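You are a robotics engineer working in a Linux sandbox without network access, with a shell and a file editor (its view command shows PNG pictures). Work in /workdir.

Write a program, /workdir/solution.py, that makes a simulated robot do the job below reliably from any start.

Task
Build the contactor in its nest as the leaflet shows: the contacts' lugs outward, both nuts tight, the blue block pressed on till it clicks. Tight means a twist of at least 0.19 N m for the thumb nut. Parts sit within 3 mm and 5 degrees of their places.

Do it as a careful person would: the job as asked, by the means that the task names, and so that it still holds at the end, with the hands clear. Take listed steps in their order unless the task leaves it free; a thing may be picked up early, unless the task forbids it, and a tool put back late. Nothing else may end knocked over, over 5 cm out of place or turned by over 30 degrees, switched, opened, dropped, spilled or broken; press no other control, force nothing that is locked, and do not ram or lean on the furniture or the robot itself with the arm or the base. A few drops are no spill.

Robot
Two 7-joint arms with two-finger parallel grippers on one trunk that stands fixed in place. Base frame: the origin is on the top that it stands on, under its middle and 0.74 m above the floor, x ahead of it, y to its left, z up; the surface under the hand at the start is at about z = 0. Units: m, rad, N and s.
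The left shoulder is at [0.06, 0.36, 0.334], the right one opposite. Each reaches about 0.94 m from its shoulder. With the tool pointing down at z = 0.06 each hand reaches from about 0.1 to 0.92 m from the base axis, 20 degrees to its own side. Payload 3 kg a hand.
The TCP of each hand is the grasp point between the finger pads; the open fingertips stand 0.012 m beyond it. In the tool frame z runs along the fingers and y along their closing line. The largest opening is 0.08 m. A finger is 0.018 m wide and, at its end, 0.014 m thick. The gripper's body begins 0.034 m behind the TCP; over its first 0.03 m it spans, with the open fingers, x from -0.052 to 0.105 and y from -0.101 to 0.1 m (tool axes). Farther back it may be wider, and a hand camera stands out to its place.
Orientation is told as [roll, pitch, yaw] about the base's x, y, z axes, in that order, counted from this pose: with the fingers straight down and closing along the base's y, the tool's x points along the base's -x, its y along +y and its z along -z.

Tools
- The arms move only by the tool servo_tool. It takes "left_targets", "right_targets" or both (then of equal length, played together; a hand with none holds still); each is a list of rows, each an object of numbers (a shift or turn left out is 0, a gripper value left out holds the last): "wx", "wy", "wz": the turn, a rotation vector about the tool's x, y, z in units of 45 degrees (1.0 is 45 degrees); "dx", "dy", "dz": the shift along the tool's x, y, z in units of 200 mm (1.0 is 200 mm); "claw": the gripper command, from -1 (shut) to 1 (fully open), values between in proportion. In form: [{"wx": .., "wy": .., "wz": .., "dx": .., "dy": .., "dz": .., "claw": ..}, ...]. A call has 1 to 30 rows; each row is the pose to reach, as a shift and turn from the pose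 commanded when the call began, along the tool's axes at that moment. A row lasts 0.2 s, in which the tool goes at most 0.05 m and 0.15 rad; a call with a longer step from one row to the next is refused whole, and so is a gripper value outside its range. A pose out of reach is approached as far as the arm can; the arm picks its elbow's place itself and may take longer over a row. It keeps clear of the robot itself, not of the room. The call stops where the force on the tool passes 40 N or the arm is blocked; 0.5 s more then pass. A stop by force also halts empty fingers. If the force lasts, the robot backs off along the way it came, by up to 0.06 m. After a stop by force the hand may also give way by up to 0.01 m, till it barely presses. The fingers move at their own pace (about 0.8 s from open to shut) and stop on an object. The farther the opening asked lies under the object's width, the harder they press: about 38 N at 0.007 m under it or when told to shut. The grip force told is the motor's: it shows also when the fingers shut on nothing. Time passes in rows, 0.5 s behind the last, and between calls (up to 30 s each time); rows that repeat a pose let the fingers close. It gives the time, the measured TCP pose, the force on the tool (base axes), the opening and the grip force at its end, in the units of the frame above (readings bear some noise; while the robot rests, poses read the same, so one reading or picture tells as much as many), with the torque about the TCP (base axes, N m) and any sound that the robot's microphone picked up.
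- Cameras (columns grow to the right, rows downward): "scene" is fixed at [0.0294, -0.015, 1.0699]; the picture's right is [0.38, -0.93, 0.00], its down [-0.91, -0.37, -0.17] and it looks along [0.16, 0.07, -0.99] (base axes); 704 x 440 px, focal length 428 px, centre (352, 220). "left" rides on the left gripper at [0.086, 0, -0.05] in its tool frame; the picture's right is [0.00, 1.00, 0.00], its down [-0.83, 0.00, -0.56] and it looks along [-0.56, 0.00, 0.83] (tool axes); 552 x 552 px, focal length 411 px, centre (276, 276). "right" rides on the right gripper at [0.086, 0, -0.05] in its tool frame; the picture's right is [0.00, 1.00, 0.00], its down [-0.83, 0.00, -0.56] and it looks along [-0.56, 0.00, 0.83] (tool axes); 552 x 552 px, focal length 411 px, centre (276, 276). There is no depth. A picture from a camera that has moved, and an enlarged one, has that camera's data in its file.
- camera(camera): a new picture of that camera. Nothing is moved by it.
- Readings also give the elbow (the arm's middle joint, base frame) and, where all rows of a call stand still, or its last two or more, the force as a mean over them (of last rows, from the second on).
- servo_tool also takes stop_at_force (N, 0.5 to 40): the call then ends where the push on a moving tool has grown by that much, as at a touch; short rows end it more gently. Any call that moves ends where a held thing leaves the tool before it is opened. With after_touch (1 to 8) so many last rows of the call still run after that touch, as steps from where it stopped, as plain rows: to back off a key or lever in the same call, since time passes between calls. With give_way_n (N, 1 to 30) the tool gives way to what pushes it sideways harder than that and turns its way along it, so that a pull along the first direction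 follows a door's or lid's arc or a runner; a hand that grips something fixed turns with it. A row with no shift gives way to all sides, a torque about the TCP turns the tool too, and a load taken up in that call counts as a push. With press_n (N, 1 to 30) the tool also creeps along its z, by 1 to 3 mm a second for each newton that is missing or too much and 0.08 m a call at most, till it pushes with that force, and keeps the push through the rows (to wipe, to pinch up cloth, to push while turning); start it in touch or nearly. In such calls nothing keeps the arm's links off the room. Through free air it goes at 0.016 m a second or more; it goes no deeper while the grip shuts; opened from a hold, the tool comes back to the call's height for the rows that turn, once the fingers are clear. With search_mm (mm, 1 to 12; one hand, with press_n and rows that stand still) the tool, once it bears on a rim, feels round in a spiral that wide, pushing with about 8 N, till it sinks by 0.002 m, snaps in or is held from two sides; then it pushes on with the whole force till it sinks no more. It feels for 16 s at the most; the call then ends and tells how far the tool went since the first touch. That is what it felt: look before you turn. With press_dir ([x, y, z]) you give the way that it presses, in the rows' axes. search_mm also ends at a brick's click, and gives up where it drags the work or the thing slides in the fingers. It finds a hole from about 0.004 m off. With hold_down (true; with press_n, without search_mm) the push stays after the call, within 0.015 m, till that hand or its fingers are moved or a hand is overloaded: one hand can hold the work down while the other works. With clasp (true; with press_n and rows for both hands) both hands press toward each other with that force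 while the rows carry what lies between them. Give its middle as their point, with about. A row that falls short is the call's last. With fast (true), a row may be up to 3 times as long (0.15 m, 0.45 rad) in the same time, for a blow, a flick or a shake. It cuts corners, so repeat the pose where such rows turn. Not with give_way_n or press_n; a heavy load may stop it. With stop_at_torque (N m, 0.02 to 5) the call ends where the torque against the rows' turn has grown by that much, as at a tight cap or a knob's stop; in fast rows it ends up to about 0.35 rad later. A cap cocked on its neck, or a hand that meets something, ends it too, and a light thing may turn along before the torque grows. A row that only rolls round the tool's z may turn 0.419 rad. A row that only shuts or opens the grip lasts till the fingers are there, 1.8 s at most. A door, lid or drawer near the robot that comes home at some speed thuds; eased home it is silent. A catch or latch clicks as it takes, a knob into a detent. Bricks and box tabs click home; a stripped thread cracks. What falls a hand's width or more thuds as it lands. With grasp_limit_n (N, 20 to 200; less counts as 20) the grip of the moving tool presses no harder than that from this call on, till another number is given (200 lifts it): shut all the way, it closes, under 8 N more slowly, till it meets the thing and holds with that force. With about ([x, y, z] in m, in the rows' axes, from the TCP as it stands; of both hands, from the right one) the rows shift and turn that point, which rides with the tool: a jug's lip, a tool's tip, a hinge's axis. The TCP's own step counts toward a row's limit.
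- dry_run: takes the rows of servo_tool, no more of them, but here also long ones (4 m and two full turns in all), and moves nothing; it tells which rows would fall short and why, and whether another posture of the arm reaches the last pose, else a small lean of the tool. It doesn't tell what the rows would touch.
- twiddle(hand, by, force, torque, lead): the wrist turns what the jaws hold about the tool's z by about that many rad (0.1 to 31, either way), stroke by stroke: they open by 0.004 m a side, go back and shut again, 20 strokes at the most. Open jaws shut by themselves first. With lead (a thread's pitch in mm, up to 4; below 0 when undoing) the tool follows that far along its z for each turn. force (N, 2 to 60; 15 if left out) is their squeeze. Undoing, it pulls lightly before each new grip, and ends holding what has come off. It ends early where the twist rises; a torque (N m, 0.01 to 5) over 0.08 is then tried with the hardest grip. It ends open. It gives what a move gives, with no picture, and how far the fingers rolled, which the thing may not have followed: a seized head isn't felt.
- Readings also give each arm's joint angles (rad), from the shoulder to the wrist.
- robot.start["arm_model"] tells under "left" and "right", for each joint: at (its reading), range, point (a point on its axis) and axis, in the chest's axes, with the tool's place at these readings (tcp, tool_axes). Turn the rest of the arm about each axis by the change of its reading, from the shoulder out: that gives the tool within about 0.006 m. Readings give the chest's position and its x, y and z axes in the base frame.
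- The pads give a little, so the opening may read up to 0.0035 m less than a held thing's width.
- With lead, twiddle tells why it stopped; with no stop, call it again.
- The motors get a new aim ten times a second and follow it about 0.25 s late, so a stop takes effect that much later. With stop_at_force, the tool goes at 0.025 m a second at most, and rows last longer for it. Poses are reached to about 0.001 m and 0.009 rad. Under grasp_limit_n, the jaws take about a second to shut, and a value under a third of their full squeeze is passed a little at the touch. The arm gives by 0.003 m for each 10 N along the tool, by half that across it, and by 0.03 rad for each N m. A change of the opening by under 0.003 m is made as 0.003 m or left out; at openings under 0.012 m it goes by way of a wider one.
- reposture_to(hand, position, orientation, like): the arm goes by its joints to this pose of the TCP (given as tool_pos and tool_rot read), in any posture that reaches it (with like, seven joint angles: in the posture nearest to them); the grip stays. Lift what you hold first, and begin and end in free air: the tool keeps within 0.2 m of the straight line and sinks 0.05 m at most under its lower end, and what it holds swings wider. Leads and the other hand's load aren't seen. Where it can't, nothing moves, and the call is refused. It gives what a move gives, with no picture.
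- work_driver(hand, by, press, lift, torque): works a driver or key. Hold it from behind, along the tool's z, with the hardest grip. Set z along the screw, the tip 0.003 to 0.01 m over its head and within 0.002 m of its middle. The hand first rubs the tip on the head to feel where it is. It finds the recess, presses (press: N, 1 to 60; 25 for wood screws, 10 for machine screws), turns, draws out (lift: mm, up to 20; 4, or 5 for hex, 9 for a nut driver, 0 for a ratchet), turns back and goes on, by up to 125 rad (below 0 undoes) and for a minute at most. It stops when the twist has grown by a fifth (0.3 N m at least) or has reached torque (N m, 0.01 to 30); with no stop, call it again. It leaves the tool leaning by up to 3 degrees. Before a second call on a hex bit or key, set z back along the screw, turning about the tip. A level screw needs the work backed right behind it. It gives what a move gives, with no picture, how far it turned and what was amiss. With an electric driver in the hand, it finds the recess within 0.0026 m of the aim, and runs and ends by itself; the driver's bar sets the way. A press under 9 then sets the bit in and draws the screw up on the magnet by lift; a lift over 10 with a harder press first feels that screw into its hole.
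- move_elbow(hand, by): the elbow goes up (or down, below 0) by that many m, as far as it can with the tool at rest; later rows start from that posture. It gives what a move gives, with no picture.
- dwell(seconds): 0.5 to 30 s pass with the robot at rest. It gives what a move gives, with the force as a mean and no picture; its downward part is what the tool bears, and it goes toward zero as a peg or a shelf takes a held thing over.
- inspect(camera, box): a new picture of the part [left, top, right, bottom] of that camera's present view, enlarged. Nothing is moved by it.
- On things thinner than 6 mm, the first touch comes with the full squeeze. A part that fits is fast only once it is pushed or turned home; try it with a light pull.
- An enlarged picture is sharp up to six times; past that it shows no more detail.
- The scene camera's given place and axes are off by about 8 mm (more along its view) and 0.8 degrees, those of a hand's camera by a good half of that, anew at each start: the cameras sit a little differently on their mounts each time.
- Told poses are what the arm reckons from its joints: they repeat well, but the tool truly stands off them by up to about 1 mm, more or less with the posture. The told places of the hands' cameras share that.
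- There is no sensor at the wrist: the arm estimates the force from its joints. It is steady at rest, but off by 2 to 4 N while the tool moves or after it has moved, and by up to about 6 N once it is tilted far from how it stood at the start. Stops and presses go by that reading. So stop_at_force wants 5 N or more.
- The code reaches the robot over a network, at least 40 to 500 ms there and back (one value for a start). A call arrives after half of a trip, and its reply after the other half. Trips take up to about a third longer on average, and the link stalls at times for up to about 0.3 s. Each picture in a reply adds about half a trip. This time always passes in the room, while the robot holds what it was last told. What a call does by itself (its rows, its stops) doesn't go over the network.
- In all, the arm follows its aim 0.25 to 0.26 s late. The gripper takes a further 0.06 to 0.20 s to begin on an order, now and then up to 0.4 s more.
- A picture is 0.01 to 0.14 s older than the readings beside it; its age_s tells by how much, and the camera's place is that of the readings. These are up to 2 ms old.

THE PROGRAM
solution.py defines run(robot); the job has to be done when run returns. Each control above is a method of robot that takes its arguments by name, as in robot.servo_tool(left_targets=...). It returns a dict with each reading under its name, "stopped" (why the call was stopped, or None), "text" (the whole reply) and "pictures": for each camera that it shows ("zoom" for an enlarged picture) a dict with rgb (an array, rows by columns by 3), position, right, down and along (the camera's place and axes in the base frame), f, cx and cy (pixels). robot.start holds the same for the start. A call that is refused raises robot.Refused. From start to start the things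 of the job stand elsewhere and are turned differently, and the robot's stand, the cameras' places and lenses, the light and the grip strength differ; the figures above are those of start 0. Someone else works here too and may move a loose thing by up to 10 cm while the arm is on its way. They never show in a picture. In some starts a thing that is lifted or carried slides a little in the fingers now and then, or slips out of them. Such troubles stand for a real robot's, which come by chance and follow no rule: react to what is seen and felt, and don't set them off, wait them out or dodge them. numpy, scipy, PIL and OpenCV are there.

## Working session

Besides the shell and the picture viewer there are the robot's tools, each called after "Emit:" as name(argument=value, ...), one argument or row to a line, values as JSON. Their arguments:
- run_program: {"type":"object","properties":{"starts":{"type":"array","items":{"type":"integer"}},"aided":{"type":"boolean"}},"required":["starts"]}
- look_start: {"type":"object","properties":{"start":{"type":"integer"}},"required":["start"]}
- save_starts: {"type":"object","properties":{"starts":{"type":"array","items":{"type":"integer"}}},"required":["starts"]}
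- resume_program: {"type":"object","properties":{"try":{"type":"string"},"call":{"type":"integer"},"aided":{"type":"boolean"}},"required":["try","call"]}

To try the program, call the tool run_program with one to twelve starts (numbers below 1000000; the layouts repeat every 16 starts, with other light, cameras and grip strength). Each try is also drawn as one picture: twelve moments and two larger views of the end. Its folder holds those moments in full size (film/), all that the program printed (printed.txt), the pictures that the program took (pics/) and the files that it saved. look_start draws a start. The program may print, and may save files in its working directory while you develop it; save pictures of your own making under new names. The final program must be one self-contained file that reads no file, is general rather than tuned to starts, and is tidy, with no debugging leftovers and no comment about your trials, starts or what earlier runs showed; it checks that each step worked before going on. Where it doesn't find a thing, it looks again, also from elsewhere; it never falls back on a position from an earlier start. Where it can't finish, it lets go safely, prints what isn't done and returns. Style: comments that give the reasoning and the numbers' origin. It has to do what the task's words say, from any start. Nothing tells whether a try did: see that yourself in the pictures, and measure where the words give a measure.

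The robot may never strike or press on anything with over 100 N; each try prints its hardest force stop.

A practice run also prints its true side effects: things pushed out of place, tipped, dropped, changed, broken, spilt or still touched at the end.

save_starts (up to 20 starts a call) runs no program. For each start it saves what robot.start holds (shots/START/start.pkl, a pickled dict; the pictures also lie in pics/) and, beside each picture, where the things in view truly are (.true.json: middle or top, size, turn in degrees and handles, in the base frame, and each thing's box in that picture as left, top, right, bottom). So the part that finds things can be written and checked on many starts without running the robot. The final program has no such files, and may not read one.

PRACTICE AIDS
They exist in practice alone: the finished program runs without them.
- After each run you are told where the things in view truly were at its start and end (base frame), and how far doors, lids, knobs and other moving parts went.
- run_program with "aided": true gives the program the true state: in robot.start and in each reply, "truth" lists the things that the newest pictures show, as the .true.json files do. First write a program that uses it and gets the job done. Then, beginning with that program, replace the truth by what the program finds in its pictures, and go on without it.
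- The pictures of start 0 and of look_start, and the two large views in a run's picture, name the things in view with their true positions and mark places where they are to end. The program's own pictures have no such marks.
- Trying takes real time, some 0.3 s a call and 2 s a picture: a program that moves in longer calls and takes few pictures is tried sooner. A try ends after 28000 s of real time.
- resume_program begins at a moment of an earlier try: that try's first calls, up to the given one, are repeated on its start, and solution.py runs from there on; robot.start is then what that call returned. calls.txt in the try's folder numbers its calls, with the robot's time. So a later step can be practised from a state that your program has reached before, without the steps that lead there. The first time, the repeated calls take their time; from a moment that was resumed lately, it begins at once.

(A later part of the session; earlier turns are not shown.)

```bash
cd /workdir && ls && wc -l src/* solution.py && cat src/90_job.py
```

```text
__pycache__
build
dev
pics
runs
shots
solution.py
src
start0
view
    96 src/10_geometry.py
   216 src/20_models.py
    16 src/25_shapes.py
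   217 src/30_vision.py
   192 src/40_finding.py
   180 src/50_arm.py
    95 src/60_room.py
   132 src/70_plan.py
   164 src/80_bench.py
   413 src/90_job.py
  1812 solution.py
  3533 total
# ---------------------------------------------------------------- planning

def hover(plan):
    """Where the hand waits over a part: the fingertips some 50 mm up, over any loose part."""
    hand = plan.part.T @ plan.grip.T
    return raised(hand, 0.065 - hand[2, 3])


def offer(plan):
    """Where the hand first holds a part over its target."""
    on_frame = plan.target[2, 3] > 0.011
    return raised(plan.target @ plan.grip.T, (STEP_OF[plan.part.kind].clear if on_frame else 25) * MM)


def load(kind, inside):
    return carry(inside, SHAPES[kind].points[::6])


class Planner(Bench):
    """Chooses which arm takes which part, how, and where to."""

    def __init__(self, robot):
        super().__init__(robot)
        self.failures = Counter()       # grips that went wrong, so that others are tried next
        self.shunned = []               # spots that turned out not to be bare

    def open_seats(self, step):
        seats = [self.frame.T @ flat(x * MM, y * MM, z * MM, yaw * DEG) for x, y, z, yaw in step.seats]
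        taken = [part.seat[:3, 3] for part in self.placed if part.kind == step.kind]
        return [seat for seat in seats if all(norm(seat[:3, 3] - place) > 0.01 for place in taken)]

    def relief_for(self, step, others=()):
        """The bench as it will be when a step begins."""
        built = [Thing(earlier.kind, seat) for earlier in STEPS[:STEPS.index(step)] for seat in self.open_seats(earlier)]
        return Relief([*self.fixed, *built, *others])

    def handicap(self, arm, grip):
        """Changing arms costs a little; a grip that has failed, more."""
        return 0.7 * arm.parked + 1.5 * self.failures[arm, grip.T.tobytes()]

    def reaches(self, arm, part, grip, relief):
        """Tries a grip on a part in a dry run."""
        self.clear_for(arm)
        there = relief.route(arm, arm.aim, hover(Plan(arm, part, grip, None, 0)))
        return there and arm.can([*thinned(there), part.T @ grip.T])

    def workable(self, plan, relief):
        """Tries the whole of a plan in a dry run."""
        arm, grip = plan.arm, plan.grip
        self.clear_for(arm)
        there = relief.route(arm, arm.aim, hover(plan))
        over = there and relief.route(arm, hover(plan), offer(plan), load(plan.part.kind, inv(grip.T)))
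        return over and arm.can([*thinned(there), plan.part.T @ grip.T, hover(plan), *thinned(over), plan.target @ grip.T])

    def choose(self, rated, relief, count=30):
        """The cheapest plan that its arm can carry out."""
        plans = cheapest(((cost + self.handicap(plan.arm, plan.grip), plan) for cost, plan in rated), count)
        for arm in dict.fromkeys(plan.arm for plan in plans):
            for plan in plans:
                if plan.arm is arm and self.workable(plan, relief):
                    return plan
        return None

    def seating_plan(self, parts):
        """A plan that takes one of these parts straight to a seat."""
        relief, seats = self.relief(), self.open_seats(STEP_OF[parts[0].kind])
        return self.choose((pair for arm in self.arms for part in parts for pair in direct_plans(relief, arm, part, seats)),
                           relief)

    def fetch_plan(self, part, shunned=()):
        """A plan that sets a part down where it can be taken straight to its seat."""
        step, relief = STEP_OF[part.kind], self.relief()
        rated = [(cost + self.handicap(arm, grip), (arm, grip)) for arm in self.arms
                 for cost, grip in picks(relief, arm, part.T, grips(part.kind, True))]
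        if not rated:
            return None
        others = [other for other in self.loose if other is not part]
        without, later, seats = Relief(self.fixed + others), self.relief_for(step, others), self.open_seats(step)
        spots = free_spots(without, part.kind, part.T[:3, 3], [*self.shunned, *shunned])

        @lru_cache(None)
        def worth(number):
            ahead = Thing(part.kind, spots[number])
            return min((cost for arm in self.arms for cost, _ in direct_plans(later, arm, ahead, seats)), default=99)

        for arm, grip in cheapest(rated, 100):
            if self.reaches(arm, part, grip, relief):
                plans = ((cost + worth(i) + 0.3 * abs(wrap(yaw_of(T) - yaw_of(part.T))), Plan(arm, part, grip, T, 0))
                         for i, T in enumerate(spots) for cost, _ in picks(without, arm, T, [grip]))
                plan = self.choose(itertools.islice((pair for pair in plans if pair[0] < 99), 30), relief, 8)
                if plan:
                    return plan
        return None

    def unblocking_plan(self, part):
        """A plan that fetches away a neighbour which stands in the way of a good grip on a part."""
        alone = Relief([*self.fixed, part])
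        neighbours = {other: Relief([other]) for other in self.loose
                      if other is not part and norm(other.T[:2, 3] - part.T[:2, 3]) < 0.3}
        rated = []
        for arm in self.arms:
            for cost, grip in picks(alone, arm, part.T, grips(part.kind, True)):
                blockers = [other for other, relief in neighbours.items()
                            if relief.tightness(arm, part.T @ grip.T, grip.opening) is None]
                rated += [(cost + len(blockers), (arm, grip, blockers))] * bool(blockers)
        # A leaning hand takes up to 0.25 m of room.
        return first(self.fetch_plan(other, [(part.T[:3, 3], 0.27)]) for arm, grip, blockers in cheapest(rated, 12)
                     if self.reaches(arm, part, grip, alone) for other in blockers)

    def hemmed_in(self, part):
        """Whether the growing contactor would take the room that a hand needs for this part."""
        step = STEP_OF[part.kind]
        if STEPS.index(step) <= 3 or norm(part.T[:2, 3] - self.frame.T[:2, 3]) > 0.22:
            return False
        later = self.relief_for(step, [part])
        return not any(any(picks(later, arm, part.T, grips(part.kind, False))) for arm in self.arms)


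# ----------------------------------------------------------------- the job

class Job(Planner):
    def __init__(self, robot):
        super().__init__(robot)
        self.plan = None        # the plan being carried out
        self.inside = None      # its part's pose in the hand's frame, while it is held
        self.imprint = None     # how its edges showed when it was taken

    # -- taking and setting down

    def approach(self, plan):
        """Brings the open fingers round a part, after a look.  Gives False where it is not as the plan took it to be."""
        arm, part, grip = plan.arm, plan.part, plan.grip
        planned = part.T
        if not self.travel(arm, hover(plan), grip.opening):
            raise Trouble(f"no clear way to the {part.kind}")
        for _ in range(3):
            view = arm.look()
            self.note(view)
            hand = part.T @ grip.T
            if (part not in self.loose or norm(untwist(inv(planned) @ part.T) / spread(8, 8, 8, 8, 8, 8)) > 1
                    or self.relief().tightness(arm, hand, grip.opening) is None):
                return False
            goal = arm.corrected(arm.seen(view), hand)
            sideways = norm(goal[:2, 3] - arm.aim[:2, 3])
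            arm.move([raised(goal, max(0.0, part.top() + 0.018 - hand[2, 3]))])
            if sideways < 3 * MM:
                break
        stopped = arm.feel(goal, 4 * MM)
        if stopped and arm.aim[2, 3] - goal[2, 3] > 2 * MM:
            raise Trouble(f"the fingers met something over the {part.kind}")
        return True

    def grasp(self, plan):
        """Shuts the fingers, measures how the part lies in them, and lifts it."""
        arm, grip, kind = plan.arm, plan.grip, plan.part.kind
        arm.grip(0)
        if abs(arm.opening - grip.width + 1) > 4 or arm.opening < 1:
            raise Trouble(f"the fingers closed to {arm.opening:.1f} mm on the {kind}, not to {grip.width}")
        # The pads have squared the part up, and it still lies on the mat: the best time to measure it.
        view = arm.look()
        hand = arm.seen(view)
        ground = flat(*hand[:2, 3], 0, yaw_of(hand))
        planned = plan.part.T @ grip.T
        part = Thing(kind, ground @ inv(flat(*planned[:2, 3], 0, yaw_of(planned))) @ plan.part.T)
        poses = ground @ lattice(span(6, 1), span(2, 1), 0, 0, 0, 0) @ inv(ground) @ part.T
        sureness, part.T = best_fit(view, part, poses, part.freedom(1.5, 0.25, 2), self.assembly, 0.6)
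        if sureness < 0.4:
            raise Trouble(f"the {kind} is not to be seen in the fingers")
        self.inside, self.imprint = inv(hand) @ part.T, imprint_of(view, part, self.assembly)
        self.loose.remove(plan.part)
        arm.rise(0.04, 0.015)

    def gripping(self):
        return self.inside is not None and self.plan.arm.opening > max(1.0, self.plan.grip.width - 5)

    def held(self, view):
        """Measures how the part lies in the fingers now; gives it as a thing in that view."""
        hand, others = view.arm.seen(view), self.assembly
        part = Thing(self.plan.part.kind, hand @ self.inside, self.imprint)
        if not self.gripping():
            raise Trouble(f"the {part.kind} has slipped out of the fingers")
        if self.imprint is not None and len(view.visible(part, others)) > 0.4 * len(view.visible(part, ())):
            if follow(view, part, others) < 0.35:
                self.imprint = None
                raise Trouble(f"the {part.kind} has turned in the fingers")
            self.inside = inv(hand) @ part.T
        return part

    def bring(self, plan):
        if not self.travel(plan.arm, offer(plan), load=load(plan.part.kind, self.inside)):
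            raise Trouble(f"no clear way with the {plan.part.kind}")

    def let_go(self, plan):
        plan.arm.grip(release(plan.grip))
        self.inside = None
        plan.arm.rise(max(0.02, offer(plan)[2, 3] + 0.015 - plan.arm.aim[2, 3]), 0.015)

    def set_down(self, plan):
        """Sets the held part down on the mat, by touch."""
        arm = plan.arm
        self.bring(plan)
        view = arm.look()
        part = self.held(view)
        self.note(view, [part])
        target = Thing(part.kind, plan.target)
        unknown = evidence(view, [*self.fixed, *self.loose, part])[silhouette(view, [target]) > 0] > 0
        if self.relief().under(carry(target.T, part.shape.points), 4).max() > 0 or unknown.sum() > 0.1 * unknown.size:
            self.shunned.append((target.T[:3, 3], 0.07))
            raise Trouble(f"the spot for the {part.kind} is not bare")
        goal = arm.corrected(arm.seen(view), target.T @ inv(self.inside))
        arm.feel(raised(goal, 6 * MM), 4 * MM) or arm.feel(raised(goal, -1.5 * MM))
        self.let_go(plan)
        self.loose.append(target)
        self.note(arm.look())

    # -- building in

    def seat_of(self, plan):
        """The plan's seat, shifted with the part that bears it."""
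        bases = [part for part in self.placed if part.kind == STEP_OF[plan.part.kind].base]
        if not bases:
            return plan.target
        base = min(bases, key=lambda part: norm(part.T[:3, 3] - plan.target[:3, 3]))
        return flat(*base.T[:3, 3], yaw_of(base.T)) @ inv(base.seat) @ plan.target

    def compare(self, plan):
        """Looks; gives the hand's pose, and the pose that would seat its part."""
        view = plan.arm.look()
        self.register(view, [Thing(plan.part.kind, plan.arm.seen(view) @ self.inside)])
        self.held(view)
        if tilt_of(self.inside) > 10 * DEG:     # the fingers would no longer fit in beside the seat
            raise Trouble(f"the {plan.part.kind} hangs askew in the fingers")
        return plan.arm.seen(view), self.seat_of(plan) @ inv(self.inside)

    def line_up(self, plan, heights, shift):
        """Comes down over the seat by stages, correcting at each; gives the aim that will seat the part."""
        arm = plan.arm
        for height in heights:
            now, wanted = self.compare(plan)
            wanted = wanted @ flat(x=shift)
            goal = arm.corrected(now, wanted)
            off, askew = norm((wanted @ self.inside - now @ self.inside)[:2, 3]), norm(untwist(inv(now) @ wanted)[3:])
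            if now[2, 3] - wanted[2, 3] < heights[-1] + 1.5 * MM and off < 0.75 * MM and askew < 0.7 * DEG:
                break
            across = [raised(goal, arm.aim[2, 3] - goal[2, 3])] * bool(off > 2 * MM)
            arm.move([*across, raised(goal, height)], stride=0.01)
        return goal

    def insert(self, plan):
        """Lowers the held part onto its seat, till it is there by touch and by sight."""
        arm, step = plan.arm, STEP_OF[plan.part.kind]
        over = (step.entry + 2.5) * MM
        # A nut rests on the first turn of the thread, 4.5 mm up; the block on its catch, 1 mm up.
        enough = {"nut": 7, "block": 2.5}.get(step.kind, 1.5) * MM + plan.drop
        # The camera is least sure along its own view, so later tries are shifted that way.
        for attempt, shift in enumerate((0, 0, 1, -1)):
            goal = self.line_up(plan, [over + 5 * MM] * (attempt == 0) + [over] * 4, shift * MM)
            arm.feel(raised(goal, plan.drop or -1 * MM))
            now, wanted = self.compare(plan)
            left = (now @ self.inside - wanted @ self.inside)[2, 3]
            if left < enough:
                return
            arm.rise(over - left, 5 * MM)
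        raise Trouble(f"the {step.kind} stops {left / MM:.0f} mm over its seat")

    def sitting(self, plan, heights=span(2, 1.5)):
        """Looks at a part that was let go at its seat; gives the view, the part and its support."""
        view = plan.arm.look()
        part = Thing(plan.part.kind, self.seat_of(plan))
        self.register(view, [Thing(part.kind, part.T)])
        poses = part.T @ lattice(span(1, 1.2), span(1, 1.2), heights, 0, 0, 0)
        freedom = spread(1, 1, 1, 1.5, 1.5, 2 * bool(PERIODS[part.kind]))
        sureness, part.T = best_fit(view, part, poses, freedom, self.assembly, 0.6, 3)
        return view, part, sureness

    def centre_on_nut(self, plan):
        """Sets the open fingers level with the nut again, and round its axis; gives its height over the seat."""
        arm = plan.arm
        view, nut, sureness = self.sitting(plan, np.arange(0, 7.0))
        if sureness < 0.4:
            raise Trouble("the nut is not to be seen on its stud")
        hand = arm.seen(view)
        arm.move([arm.corrected(hand, flat(*nut.T[:2, 3], nut.T[2, 3] + plan.grip.T[2, 3], yaw_of(hand)))])
        return nut.T[2, 3] - plan.target[2, 3]

    def tighten(self, plan):
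        """Runs the nut down its stud with a light twist, and then tightens it."""
        arm, off_centre, self.inside = plan.arm, abs(self.inside[0, 3]), None
        if off_centre > 1.5 * MM:
            arm.grip(plan.grip.opening)
            self.centre_on_nut(plan)
        for _ in range(7):      # the thread takes 35 rad, and a call ends after some 16
            bound = arm.screw(31, 0.08)
            down = self.centre_on_nut(plan) < 2 * MM
            if bound and down:
                break
            if bound:           # it has caught askew
                arm.screw(-4, 0.3)
        else:
            raise Trouble("the nut does not run down its stud")
        # 0.19 N m is asked.  The pads slip near 0.39, so a weak grip may have to do with less than 0.3.
        if not any(arm.screw(2, torque) for torque in (0.3, 0.3, 0.27, 0.24)):
            raise Trouble("the nut does not get tight")

    def press(self, plan):
        for force in (20, 30, None):
            if any(word in sound for sound in plan.arm.sounds for word in ("snap", "click")):
                return
            if force:
                plan.arm.push(force)
        raise Trouble("the block does not click")

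    def check(self, plan):
        """Books a part that was let go, if it is seen to sit within the 3 mm and 5 degrees allowed."""
        for attempt in range(2):
            _, part, sureness = self.sitting(plan)
            off = untwist(inv(plan.target) @ part.T)
            if sureness > 0.35 and norm(off[:3]) < 2.8 * MM and norm(off[3:]) < 4.5 * DEG:
                part.seat = plan.target
                self.placed.append(part)
                return
            self.travel(plan.arm, viewpoint(plan.target[:3, 3], yaw_of(plan.arm.aim) + 0.6, 0.18, -15 * DEG))
        raise Trouble(f"the {part.kind} does not sit in its place")

    def build_in(self, plan):
        self.bring(plan)
        plan.arm.sounds.clear()
        self.insert(plan)
        if plan.part.kind == "nut":
            self.tighten(plan)
        if plan.part.kind == "block":
            self.press(plan)
        self.let_go(plan)
        self.check(plan)

    # -- the order of work

    def carry_out(self, plan):
        self.plan = plan
        if self.approach(plan):
            self.grasp(plan)
            (self.build_in if plan.target[2, 3] > 0.011 else self.set_down)(plan)
        else:
            self.failures[plan.arm, plan.grip.T.tobytes()] += 0.3
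        self.plan = None

    def put_back(self):
        """Sets the held part down on the nearest free spot."""
        arm, kind, relief = self.plan.arm, self.plan.part.kind, self.relief()
        grip = self.plan.grip._replace(T=inv(self.inside))
        spots = free_spots(relief, kind, arm.aim[:3, 3], self.shunned)
        rated = ((cost + abs(wrap(yaw_of(T @ grip.T) - yaw_of(arm.aim))), self.plan._replace(grip=grip, target=T))
                 for T in spots for cost, _ in picks(relief, arm, T, [grip]))
        for plan in cheapest(itertools.islice(rated, 40)):
            way = relief.route(arm, arm.aim, offer(plan), load(kind, self.inside))
            if way and arm.can([*thinned(way), plan.target @ grip.T]):
                return self.set_down(plan)
        raise Trouble(f"there is no spot to set the {kind} down")

    def recover(self):
        """Frees the hand after a setback, and looks at the place again."""
        plan, arm = self.plan, self.plan.arm
        self.failures[arm, plan.grip.T.tobytes()] += 1
        if not self.gripping():
            self.inside = None
            arm.grip(max(arm.opening, release(plan.grip)))
        place = arm.aim[:3, 3]
        over_frame = norm(place[:2] - self.frame.T[:2, 3]) < 0.1
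        arm.rise(max(0.0, (0.17 if over_frame else 0.07) - place[2]), 0.01)
        if self.gripping():
            self.put_back()
        else:
            for view in self.survey([(*place[:2], 0.35)]):
                self.note(view)
        self.plan = None

    def next_plan(self, step):
        """The next thing to do toward a step: to build a part in, to fetch one nearer, or to make room."""
        if not self.placed:
            plan = first(self.fetch_plan(part) for part in self.loose if self.hemmed_in(part))
            if plan:
                return plan
        if not any(part.kind == step.kind for part in self.loose):
            self.search([step.kind])
        parts = [part for part in self.loose if part.kind == step.kind]
        if not parts:
            raise Trouble(f"no {step.kind} is to be seen on the mat")
        plan = self.seating_plan(parts) or first(map(self.fetch_plan, parts)) or first(map(self.unblocking_plan, parts))
        if not plan:
            raise Trouble(f"no {step.kind} can be taken from where it lies")
        return plan

    def work(self):
        if not self.frame:
            self.take_stock()
        for step in STEPS:
            setbacks = 0
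            for _ in range(60):
                if not self.open_seats(step):
                    break
                try:
                    self.recover() if self.plan else self.carry_out(self.next_plan(step))
                except Trouble as trouble:
                    print("Setback:", trouble)
                    setbacks += 1
                    if setbacks > 5:
                        raise
        for arm in self.arms:
            self.park(arm)


def run(robot):
    Job(robot).work()
```

```bash
cd /workdir && cat src/80_bench.py src/50_arm.py
```

```text
# --------------------------------------------------- knowing what is where

DOWN = -34.28 * DEG         # the lean at which a hand's camera looks straight down
# Where the camera goes to survey the mat: x, y and height.  The first four cover it;
# the rest see past the arms' feet, the post and the frame, and out to the arms' reach.
STATIONS = [(0.28, 0.45, 0.55), (0.28, 0.15, 0.55), (0.28, -0.15, 0.55), (0.28, -0.45, 0.55),
            (0.16, -0.1, 0.42), (0.45, -0.15, 0.5), (0.45, -0.6, 0.5), (0.16, -0.65, 0.5),
            (0.16, 0.1, 0.42), (0.45, 0.15, 0.5), (0.45, 0.6, 0.5), (0.16, 0.65, 0.5)]


def viewpoint(point, yaw, distance, lean=0.0):
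    """The hand's pose from which its camera looks at a point."""
    axes = turn(z=yaw) @ turn(y=lean)
    return pose(point - axes @ (CAMERA[:3, 3] + distance * CAMERA[:3, 2]), axes)


class Bench:
    """What stands where, and the ways of the arms among it."""

    def __init__(self, robot):
        self.robot = robot
        self.arms = [Arm(robot, hand) for hand in ("left", "right")]
        self.frame = self.nest = self.leaflet = None
        self.loose, self.placed = [], []

    @property
    def assembly(self):
        return [self.frame, self.nest, *self.placed] if self.frame else []

    @property
    def fixed(self):
        return self.assembly + [self.leaflet] * bool(self.leaflet)

    def relief(self):
        return Relief(self.fixed + self.loose)

    def wanted(self):
        """How many of each kind have still to be built in."""
        return Counter({step.kind: len(step.seats) for step in STEPS}) - Counter(part.kind for part in self.placed)

    def missing(self):
        return self.wanted() - Counter(part.kind for part in self.loose)

    def travel(self, arm, goal, opening=None, load=None, relief=None):
        """Takes the hand to goal by a clear way, if there is one that the arm can follow."""
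        self.clear_for(arm)
        way = (relief or self.relief()).route(arm, arm.aim, goal, load)
        if way is None or not arm.can(thinned(way)):
            return False
        arm.move(way, opening)
        return True

    def park(self, arm):
        if not arm.parked:
            way = self.relief().route(arm, arm.aim, arm.home)
            if way is not None and arm.can(thinned(way)):
                arm.move(way)
            else:       # going by its joints, the hand may sink 0.05 m; the leaflet is 0.27 m high
                arm.rise(max(0.0, 0.4 - arm.aim[2, 3]))
            arm.unwind()

    def clear_for(self, arm):
        for other in self.arms:
            if other is not arm:
                self.park(other)

    def survey(self, stations):
        for x, y, height in stations:
            arm = self.arms[y < 0]
            if self.travel(arm, viewpoint((x, y, 0), np.pi, height, DOWN), WIDE):
                yield arm.look_closely()

    def take_stock(self):
        """Finds the frame and the leaflet, gauges the cameras on the frame, and then finds the parts."""
        for arm in self.arms:
            arm.rise(max(0.0, 0.4 - arm.aim[2, 3]))
            arm.unwind()
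        views, stands = [], []
        for view in self.survey(STATIONS):
            views.append(view)
            stands += find(view, ["stand"], [])
            self.leaflet = find_leaflet(views) if len(views) >= 4 else None
            if self.leaflet and max(stands, key=rating_of, default=(0,))[0] > 0.45:
                break
        else:
            raise Trouble("the frame or the leaflet is not to be seen")
        T = max(stands, key=rating_of)[1].T
        self.frame, self.nest = Thing("frame", T), Thing("nest", T)
        for arm in reversed(self.arms):
            self.gauge(arm)
        for view in views:
            view.T = view.told @ view.arm.mount
        self.leaflet = find_leaflet(views) or self.leaflet
        fit(views, {self.leaflet: spread(4, 4, 0, 0, 0, 1.5)}, reaches=(8, 6, 4, 3))
        self.merge(found for view in views for found in find(view, self.wanted(), self.fixed))
        self.search(self.wanted(), STATIONS[4:])

    def gauge(self, arm):
        """Measures how the camera truly sits on the hand, from views of the frame from all round."""
        middle = carry(self.frame.T, (0, 0, 0.04))
        outward = np.r_[unit(middle[:2] - arm.shoulder[:2]), 0]
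        relief, views = self.relief(), []
        for roll, distance in ((80, 0.33), (10, 0.26), (-70, 0.33), (-150, 0.26)):
            yaw = np.arctan2(-outward[1], -outward[0]) + arm.side * roll * DEG
            for shift, more in itertools.product((0, 0.05, 0.1), (0, 0.06)):
                T = viewpoint(middle + shift * outward, yaw, distance + more)
                if arm.strain([T])[0] < 1 and relief.tightness(arm, T, WIDE) == 0 and self.travel(arm, T, WIDE, None, relief):
                    views.append(arm.look())
                    break
        stand = Thing("stand", self.frame.T)
        mount, sureness = calibrated(views, stand)
        if sureness < 0.45:
            raise Trouble(f"the {arm.hand} camera could not be gauged on the frame")
        arm.mount = arm.mount @ mount
        self.frame.T = self.nest.T = stand.T
        fit(views, {self.frame: spread(0.7, 0.7, 0, 0, 0, 0.7), self.nest: spread(0.7, 0.7, 0, 0, 0, 0.7)})

    def merge(self, finds):
        """Adds the best rated finds to the loose parts; a second find in the same place is the same part."""
        for rating, part in sorted(finds, key=rating_of, reverse=True):
            middle = carry(part.T, part.shape.middle)
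            near = any(other.shape.near(carry(inv(other.T), middle), 6 * MM) for other in self.loose)
            if not near and (rating > 0.6 or rating > 0.45 and part.kind in self.missing()):
                self.loose.append(part)

    def note(self, view, held=()):
        """Brings the loose parts up to date with a picture: forgets those that are gone, adds those that have come."""
        around = [*self.fixed, *held]
        signs = evidence(view, around)
        for part in list(self.loose):
            pixels = view.project(part.corners())
            if view.inside(pixels).all():
                trial = Thing(part.kind, part.T)
                sureness = settle(view, trial, around + [other for other in self.loose if other is not part], 5)
                filled, _, colour = likeness(view, trial, signs)
                if filled > 0.75 and colour > 0.5 and sureness > 0.4:
                    part.T = trial.T
                elif silhouette(view, [part])[signs == 0].sum() < 0.15 * silhouette(view, [part]).sum():
                    self.loose.remove(part)
        self.merge(find(view, self.wanted(), around + self.loose))

    def search(self, kinds, stations=STATIONS):
        """Looks over the mat till no part of these kinds is missing; says whether that came about."""
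        looks = self.survey(stations)
        while set(kinds) & set(self.missing()):
            view = next(looks, None)
            if view is None:
                return False
            self.note(view)
        return True

    def register(self, view, held=()):
        """Corrects a view by the frame, so that it tells places on the frame truly."""
        told, hands = view.T, [*view.fingers, *held]
        view.T = view.arm.slack @ told
        inside = [inv(told) @ thing.T for thing in hands]
        settled = {part: spread(0.3, 0.3, 0.2, 0.2, 0.2, 0.3) for part in self.placed}
        fit([view], {self.frame: None, self.nest: spread(0.3, 0.3, 0, 0, 0, 0.2), **settled}, held,
            (2.5, 1.8, 1.2, 0.9, 0.7, 0.5), spread(1.5, 1.5, 1.5, 0.12, 0.12, 0.12))
        for thing, T in zip(hands, inside):
            thing.T = view.T @ T
        view.arm.slack = view.T @ inv(told)


# -------------------------------------------------------------------- arms
# The hand's frame is the tool's, turned over so that z points up the hand.  An
# upright hand is then flat(x, y, z, yaw), and yaw tells where its camera is.

CAMERA = pose((0.086, 0, 0.05), turn(y=34.28 * DEG) @ np.array([[0, -1, 0], [-1, 0, 0], [0, 0, -1]]))
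ROW_UNITS = np.array([0.2, -0.2, -0.2, 45 * DEG, -45 * DEG, -45 * DEG])
WIDE = 80
# The force reading is off by up to 4 N in motion, so a lighter touch would be a false alarm.
TOUCH = 6
# The arms' feet and the camera's post, as x, y and the radius within which dry runs let no part of a hand come.
PILLARS = np.array([(0.06, 0.36, 0.097), (0.06, -0.36, 0.097), (0, 0, 0.024)])
BULK = skin(palm_model()[:7] + finger_model(30), 30)


@lru_cache(None)
def finger_shape(opening):
    """What the fingers hide in a picture; a little bulkier than they are."""
    return Shape(finger_model(opening, 1.5), 50)


def between(start, goal, stride=0.047, swing=0.14):
    """Poses on the straight way to goal, no farther apart than a row may go."""
    step = untwist(inv(start) @ goal)
    count = max(1, int(np.ceil(max(norm(step[:3]) / stride, norm(step[3:]) / swing))))
    return [start @ twist(step * (i + 1) / count) for i in range(count)]


def off_pillars(poses, points):
    """For each pose, how far these points of the hand keep from the pillars."""
    places = points @ poses[:, :2, :3].transpose(0, 2, 1) + poses[:, None, :2, 3]
    return (norm(places[:, :, None] - PILLARS[:, :2], axis=3) - PILLARS[:, 2]).min((1, 2))


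class Arm:
    def __init__(self, robot, hand):
        self.robot, self.hand, self.side = robot, hand, 1 if hand == "left" else -1
        self.reply = robot.start
        self.shoulder = np.add(robot.start["chest position"], robot.start["arm_model"][hand]["point"][1])
        self.aim = self.told()          # the pose last commanded, from which rows count
        self.mount = np.eye(4)          # how the camera truly sits, against how it is told to
        self.slack = np.eye(4)          # what the last look at the frame said the told pose is off by
        # High over its own side: out of the other arm's way, and of its camera's.
        self.home = flat(0.4, 0.38 * self.side, 0.68, np.pi)
        self.parked = False
        self.sounds = []

    def read(self, name):
        return self.reply[f"{self.hand}_{name}"]

    def told(self):
        axes = Rotation.from_euler("xyz", self.read("tool_rot")).as_matrix() @ turn(z=np.pi)
        return pose(self.read("tool_pos"), axes)

    @property
    def opening(self):
        return self.read("opening") / MM

    def steps(self, poses):
        """Shifts and turns from the present aim; a turn counts on past half a circle, as the robot takes it."""
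        steps = [np.zeros(6)]
        for T in poses:
            step = untwist(inv(self.aim) @ T)
            other = np.r_[step[:3], step[3:] - 2 * np.pi * unit(step[3:])]
            steps.append(min(step, other, key=lambda choice: norm(choice - steps[-1])))
        return np.array(steps)

    def rows(self, poses, opening=None):
        claw = {} if opening is None else {"claw": float(np.clip(2 * opening / WIDE - 1, -1, 1))}
        return {f"{self.hand}_targets": [dict(zip(("dx", "dy", "dz", "wx", "wy", "wz"), step.tolist()), **claw)
                                         for step in self.steps(poses)[1:] / ROW_UNITS]}

    def servo(self, poses, opening=None, **options):
        """Plays rows; gives why they were stopped, or None."""
        self.reply = self.robot.servo_tool(**self.rows(poses, opening), **options)
        self.parked = False
        self.sounds.append(str(self.reply.get("heard")))
        miss = untwist(inv(poses[-1]) @ self.told())
        short = norm(miss[:3]) > 6 * MM or norm(miss[3:]) > 3 * DEG
        stopped = self.reply["stopped"] or ("it fell short" if short else None)
        self.aim = self.told() if stopped else poses[-1]
        return stopped

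    def move(self, waypoints, opening=None, stride=0.047):
        poses = [T for a, b in zip([self.aim, *waypoints], waypoints) for T in between(a, b, stride)]
        poses.append(poses[-1])         # a row to settle in, as a picture often follows
        while poses:
            fitting = norm(np.diff(self.steps(poses[:30])[:, 3:], axis=0), axis=1) < 0.149
            count = int(np.cumprod(fitting).sum())
            stopped, poses = self.servo(poses[:count], opening), poses[count:]
            if stopped:
                raise Trouble(f"the {self.hand} arm stopped on its way: {stopped}")

    def rise(self, height, stride=0.047):
        self.move([raised(self.aim, height)], stride=stride)

    def feel(self, goal, stride=1.6 * MM, force=TOUCH):
        """Goes slowly to goal; gives why it stopped before, or None."""
        poses = between(self.aim, goal, stride, 0.04)
        for first in range(0, len(poses), 30):
            stopped = self.servo(poses[first:first + 30], stop_at_force=force)
            if stopped:
                return stopped
        return None

    def corrected(self, now, wanted):
        """The aim that takes the hand from where it is seen to where it is wanted.

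        The motors' aims lie on a grid of 1 mm and half a degree, so only whole steps tell truly.
        """
        shift = np.round((wanted[:3, 3] - now[:3, 3]) / MM) * MM
        swing = np.round(untwist(wanted @ inv(now))[3:] / (0.5 * DEG)) * 0.5 * DEG
        return pose(self.aim[:3, 3] + shift, turn(*swing) @ self.aim[:3, :3])

    def grip(self, opening):
        self.servo([self.aim], opening)

    def push(self, force):
        """Presses down, and eases off again by as much as the arm gave: 0.3 mm for each newton."""
        resting = self.read("wrist_force")[2]
        self.servo([self.aim] * 15, press_n=force)
        self.aim = self.told()
        self.servo([raised(self.aim, max(0.0, self.read("wrist_force")[2] - resting) * 0.3 * MM)] * 3)
        self.aim = self.told()

    def screw(self, angle, torque):
        """Turns a nut on an M5 stud (pitch 0.8 mm); says whether the twist rose to this torque."""
        self.reply = self.robot.twiddle(hand=self.hand, by=angle, force=15, torque=torque, lead=np.copysign(0.8, angle))
        self.aim = self.told()
        return "rose to the torque" in str(self.reply["stopped"])

    def can(self, poses):
        """Asks the robot whether the arm can follow these poses without meeting its limits or itself."""
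        try:
            return f"{self.hand} hand would fall short" not in self.robot.dry_run(**self.rows(poses))
        except self.robot.Refused:
            return False

    def unwind(self):
        """At home the arm takes its plain posture again, so that its elbow cannot drift from job to job."""
        self.reply = self.robot.reposture_to(hand=self.hand, position=self.home[:3, 3].tolist(), orientation=[0, 0, 0],
                                             like=[-0.03, -0.45, 0, 1.6, 0, 1.99, -0.05])
        self.aim, self.parked = self.told(), True

    def view(self, picture):
        view = View(picture, self.mount)
        view.arm = self
        view.fingers = [Thing("fingers", self.seen(view), shape=finger_shape(round(self.opening)))]
        return view

    def seen(self, view):
        """The hand's pose in a view; the camera's pose is told more steadily than the tool's."""
        return view.T @ inv(CAMERA @ self.mount)

    def look(self):
        return self.view(self.robot.camera(camera=self.hand)["pictures"][self.hand])

    def look_closely(self):
        """The whole view at twice the size, put together from its enlarged quarters."""
        tiles = [[self.robot.inspect(camera=self.hand, box=[x, y, x + 276, y + 276])["pictures"]["zoom"]
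                  for x in (0, 276)] for y in (0, 276)]
        return self.view({**tiles[0][0], "rgb": np.vstack([np.hstack([tile["rgb"] for tile in row]) for row in tiles])})

    def wrists(self, poses):
        """Where the wrist joint is for these poses, and the last joint's angle from the middle of its range."""
        ahead, up, place = poses[:, :3, 0], poses[:, :3, 2], poses[:, :3, 3]
        inward = unit(np.cross(up, np.cross(self.shoulder - place, up)))
        roll = self.side * np.arctan2((np.cross(inward, ahead) * up).sum(1), (inward * ahead).sum(1))
        return place + 0.207 * up + 0.088 * inward, wrap(roll + 0.785)

    def strain(self, poses):
        """How near each pose is to the arm's limits, or to the robot itself: 0 is easy, 1 is the limit.

        By the arm's model the wrist is 0.19 to 0.72 m from the shoulder, and rolls 2.86 rad either way.
        """
        poses = np.array(poses)
        wrists, roll = self.wrists(poses)
        stretch = abs(norm(wrists - self.shoulder, axis=1) - 0.456) / 0.25
        return np.max([stretch, abs(roll) / 2.75, 1 - off_pillars(poses, BULK) / 0.2], axis=0)
```

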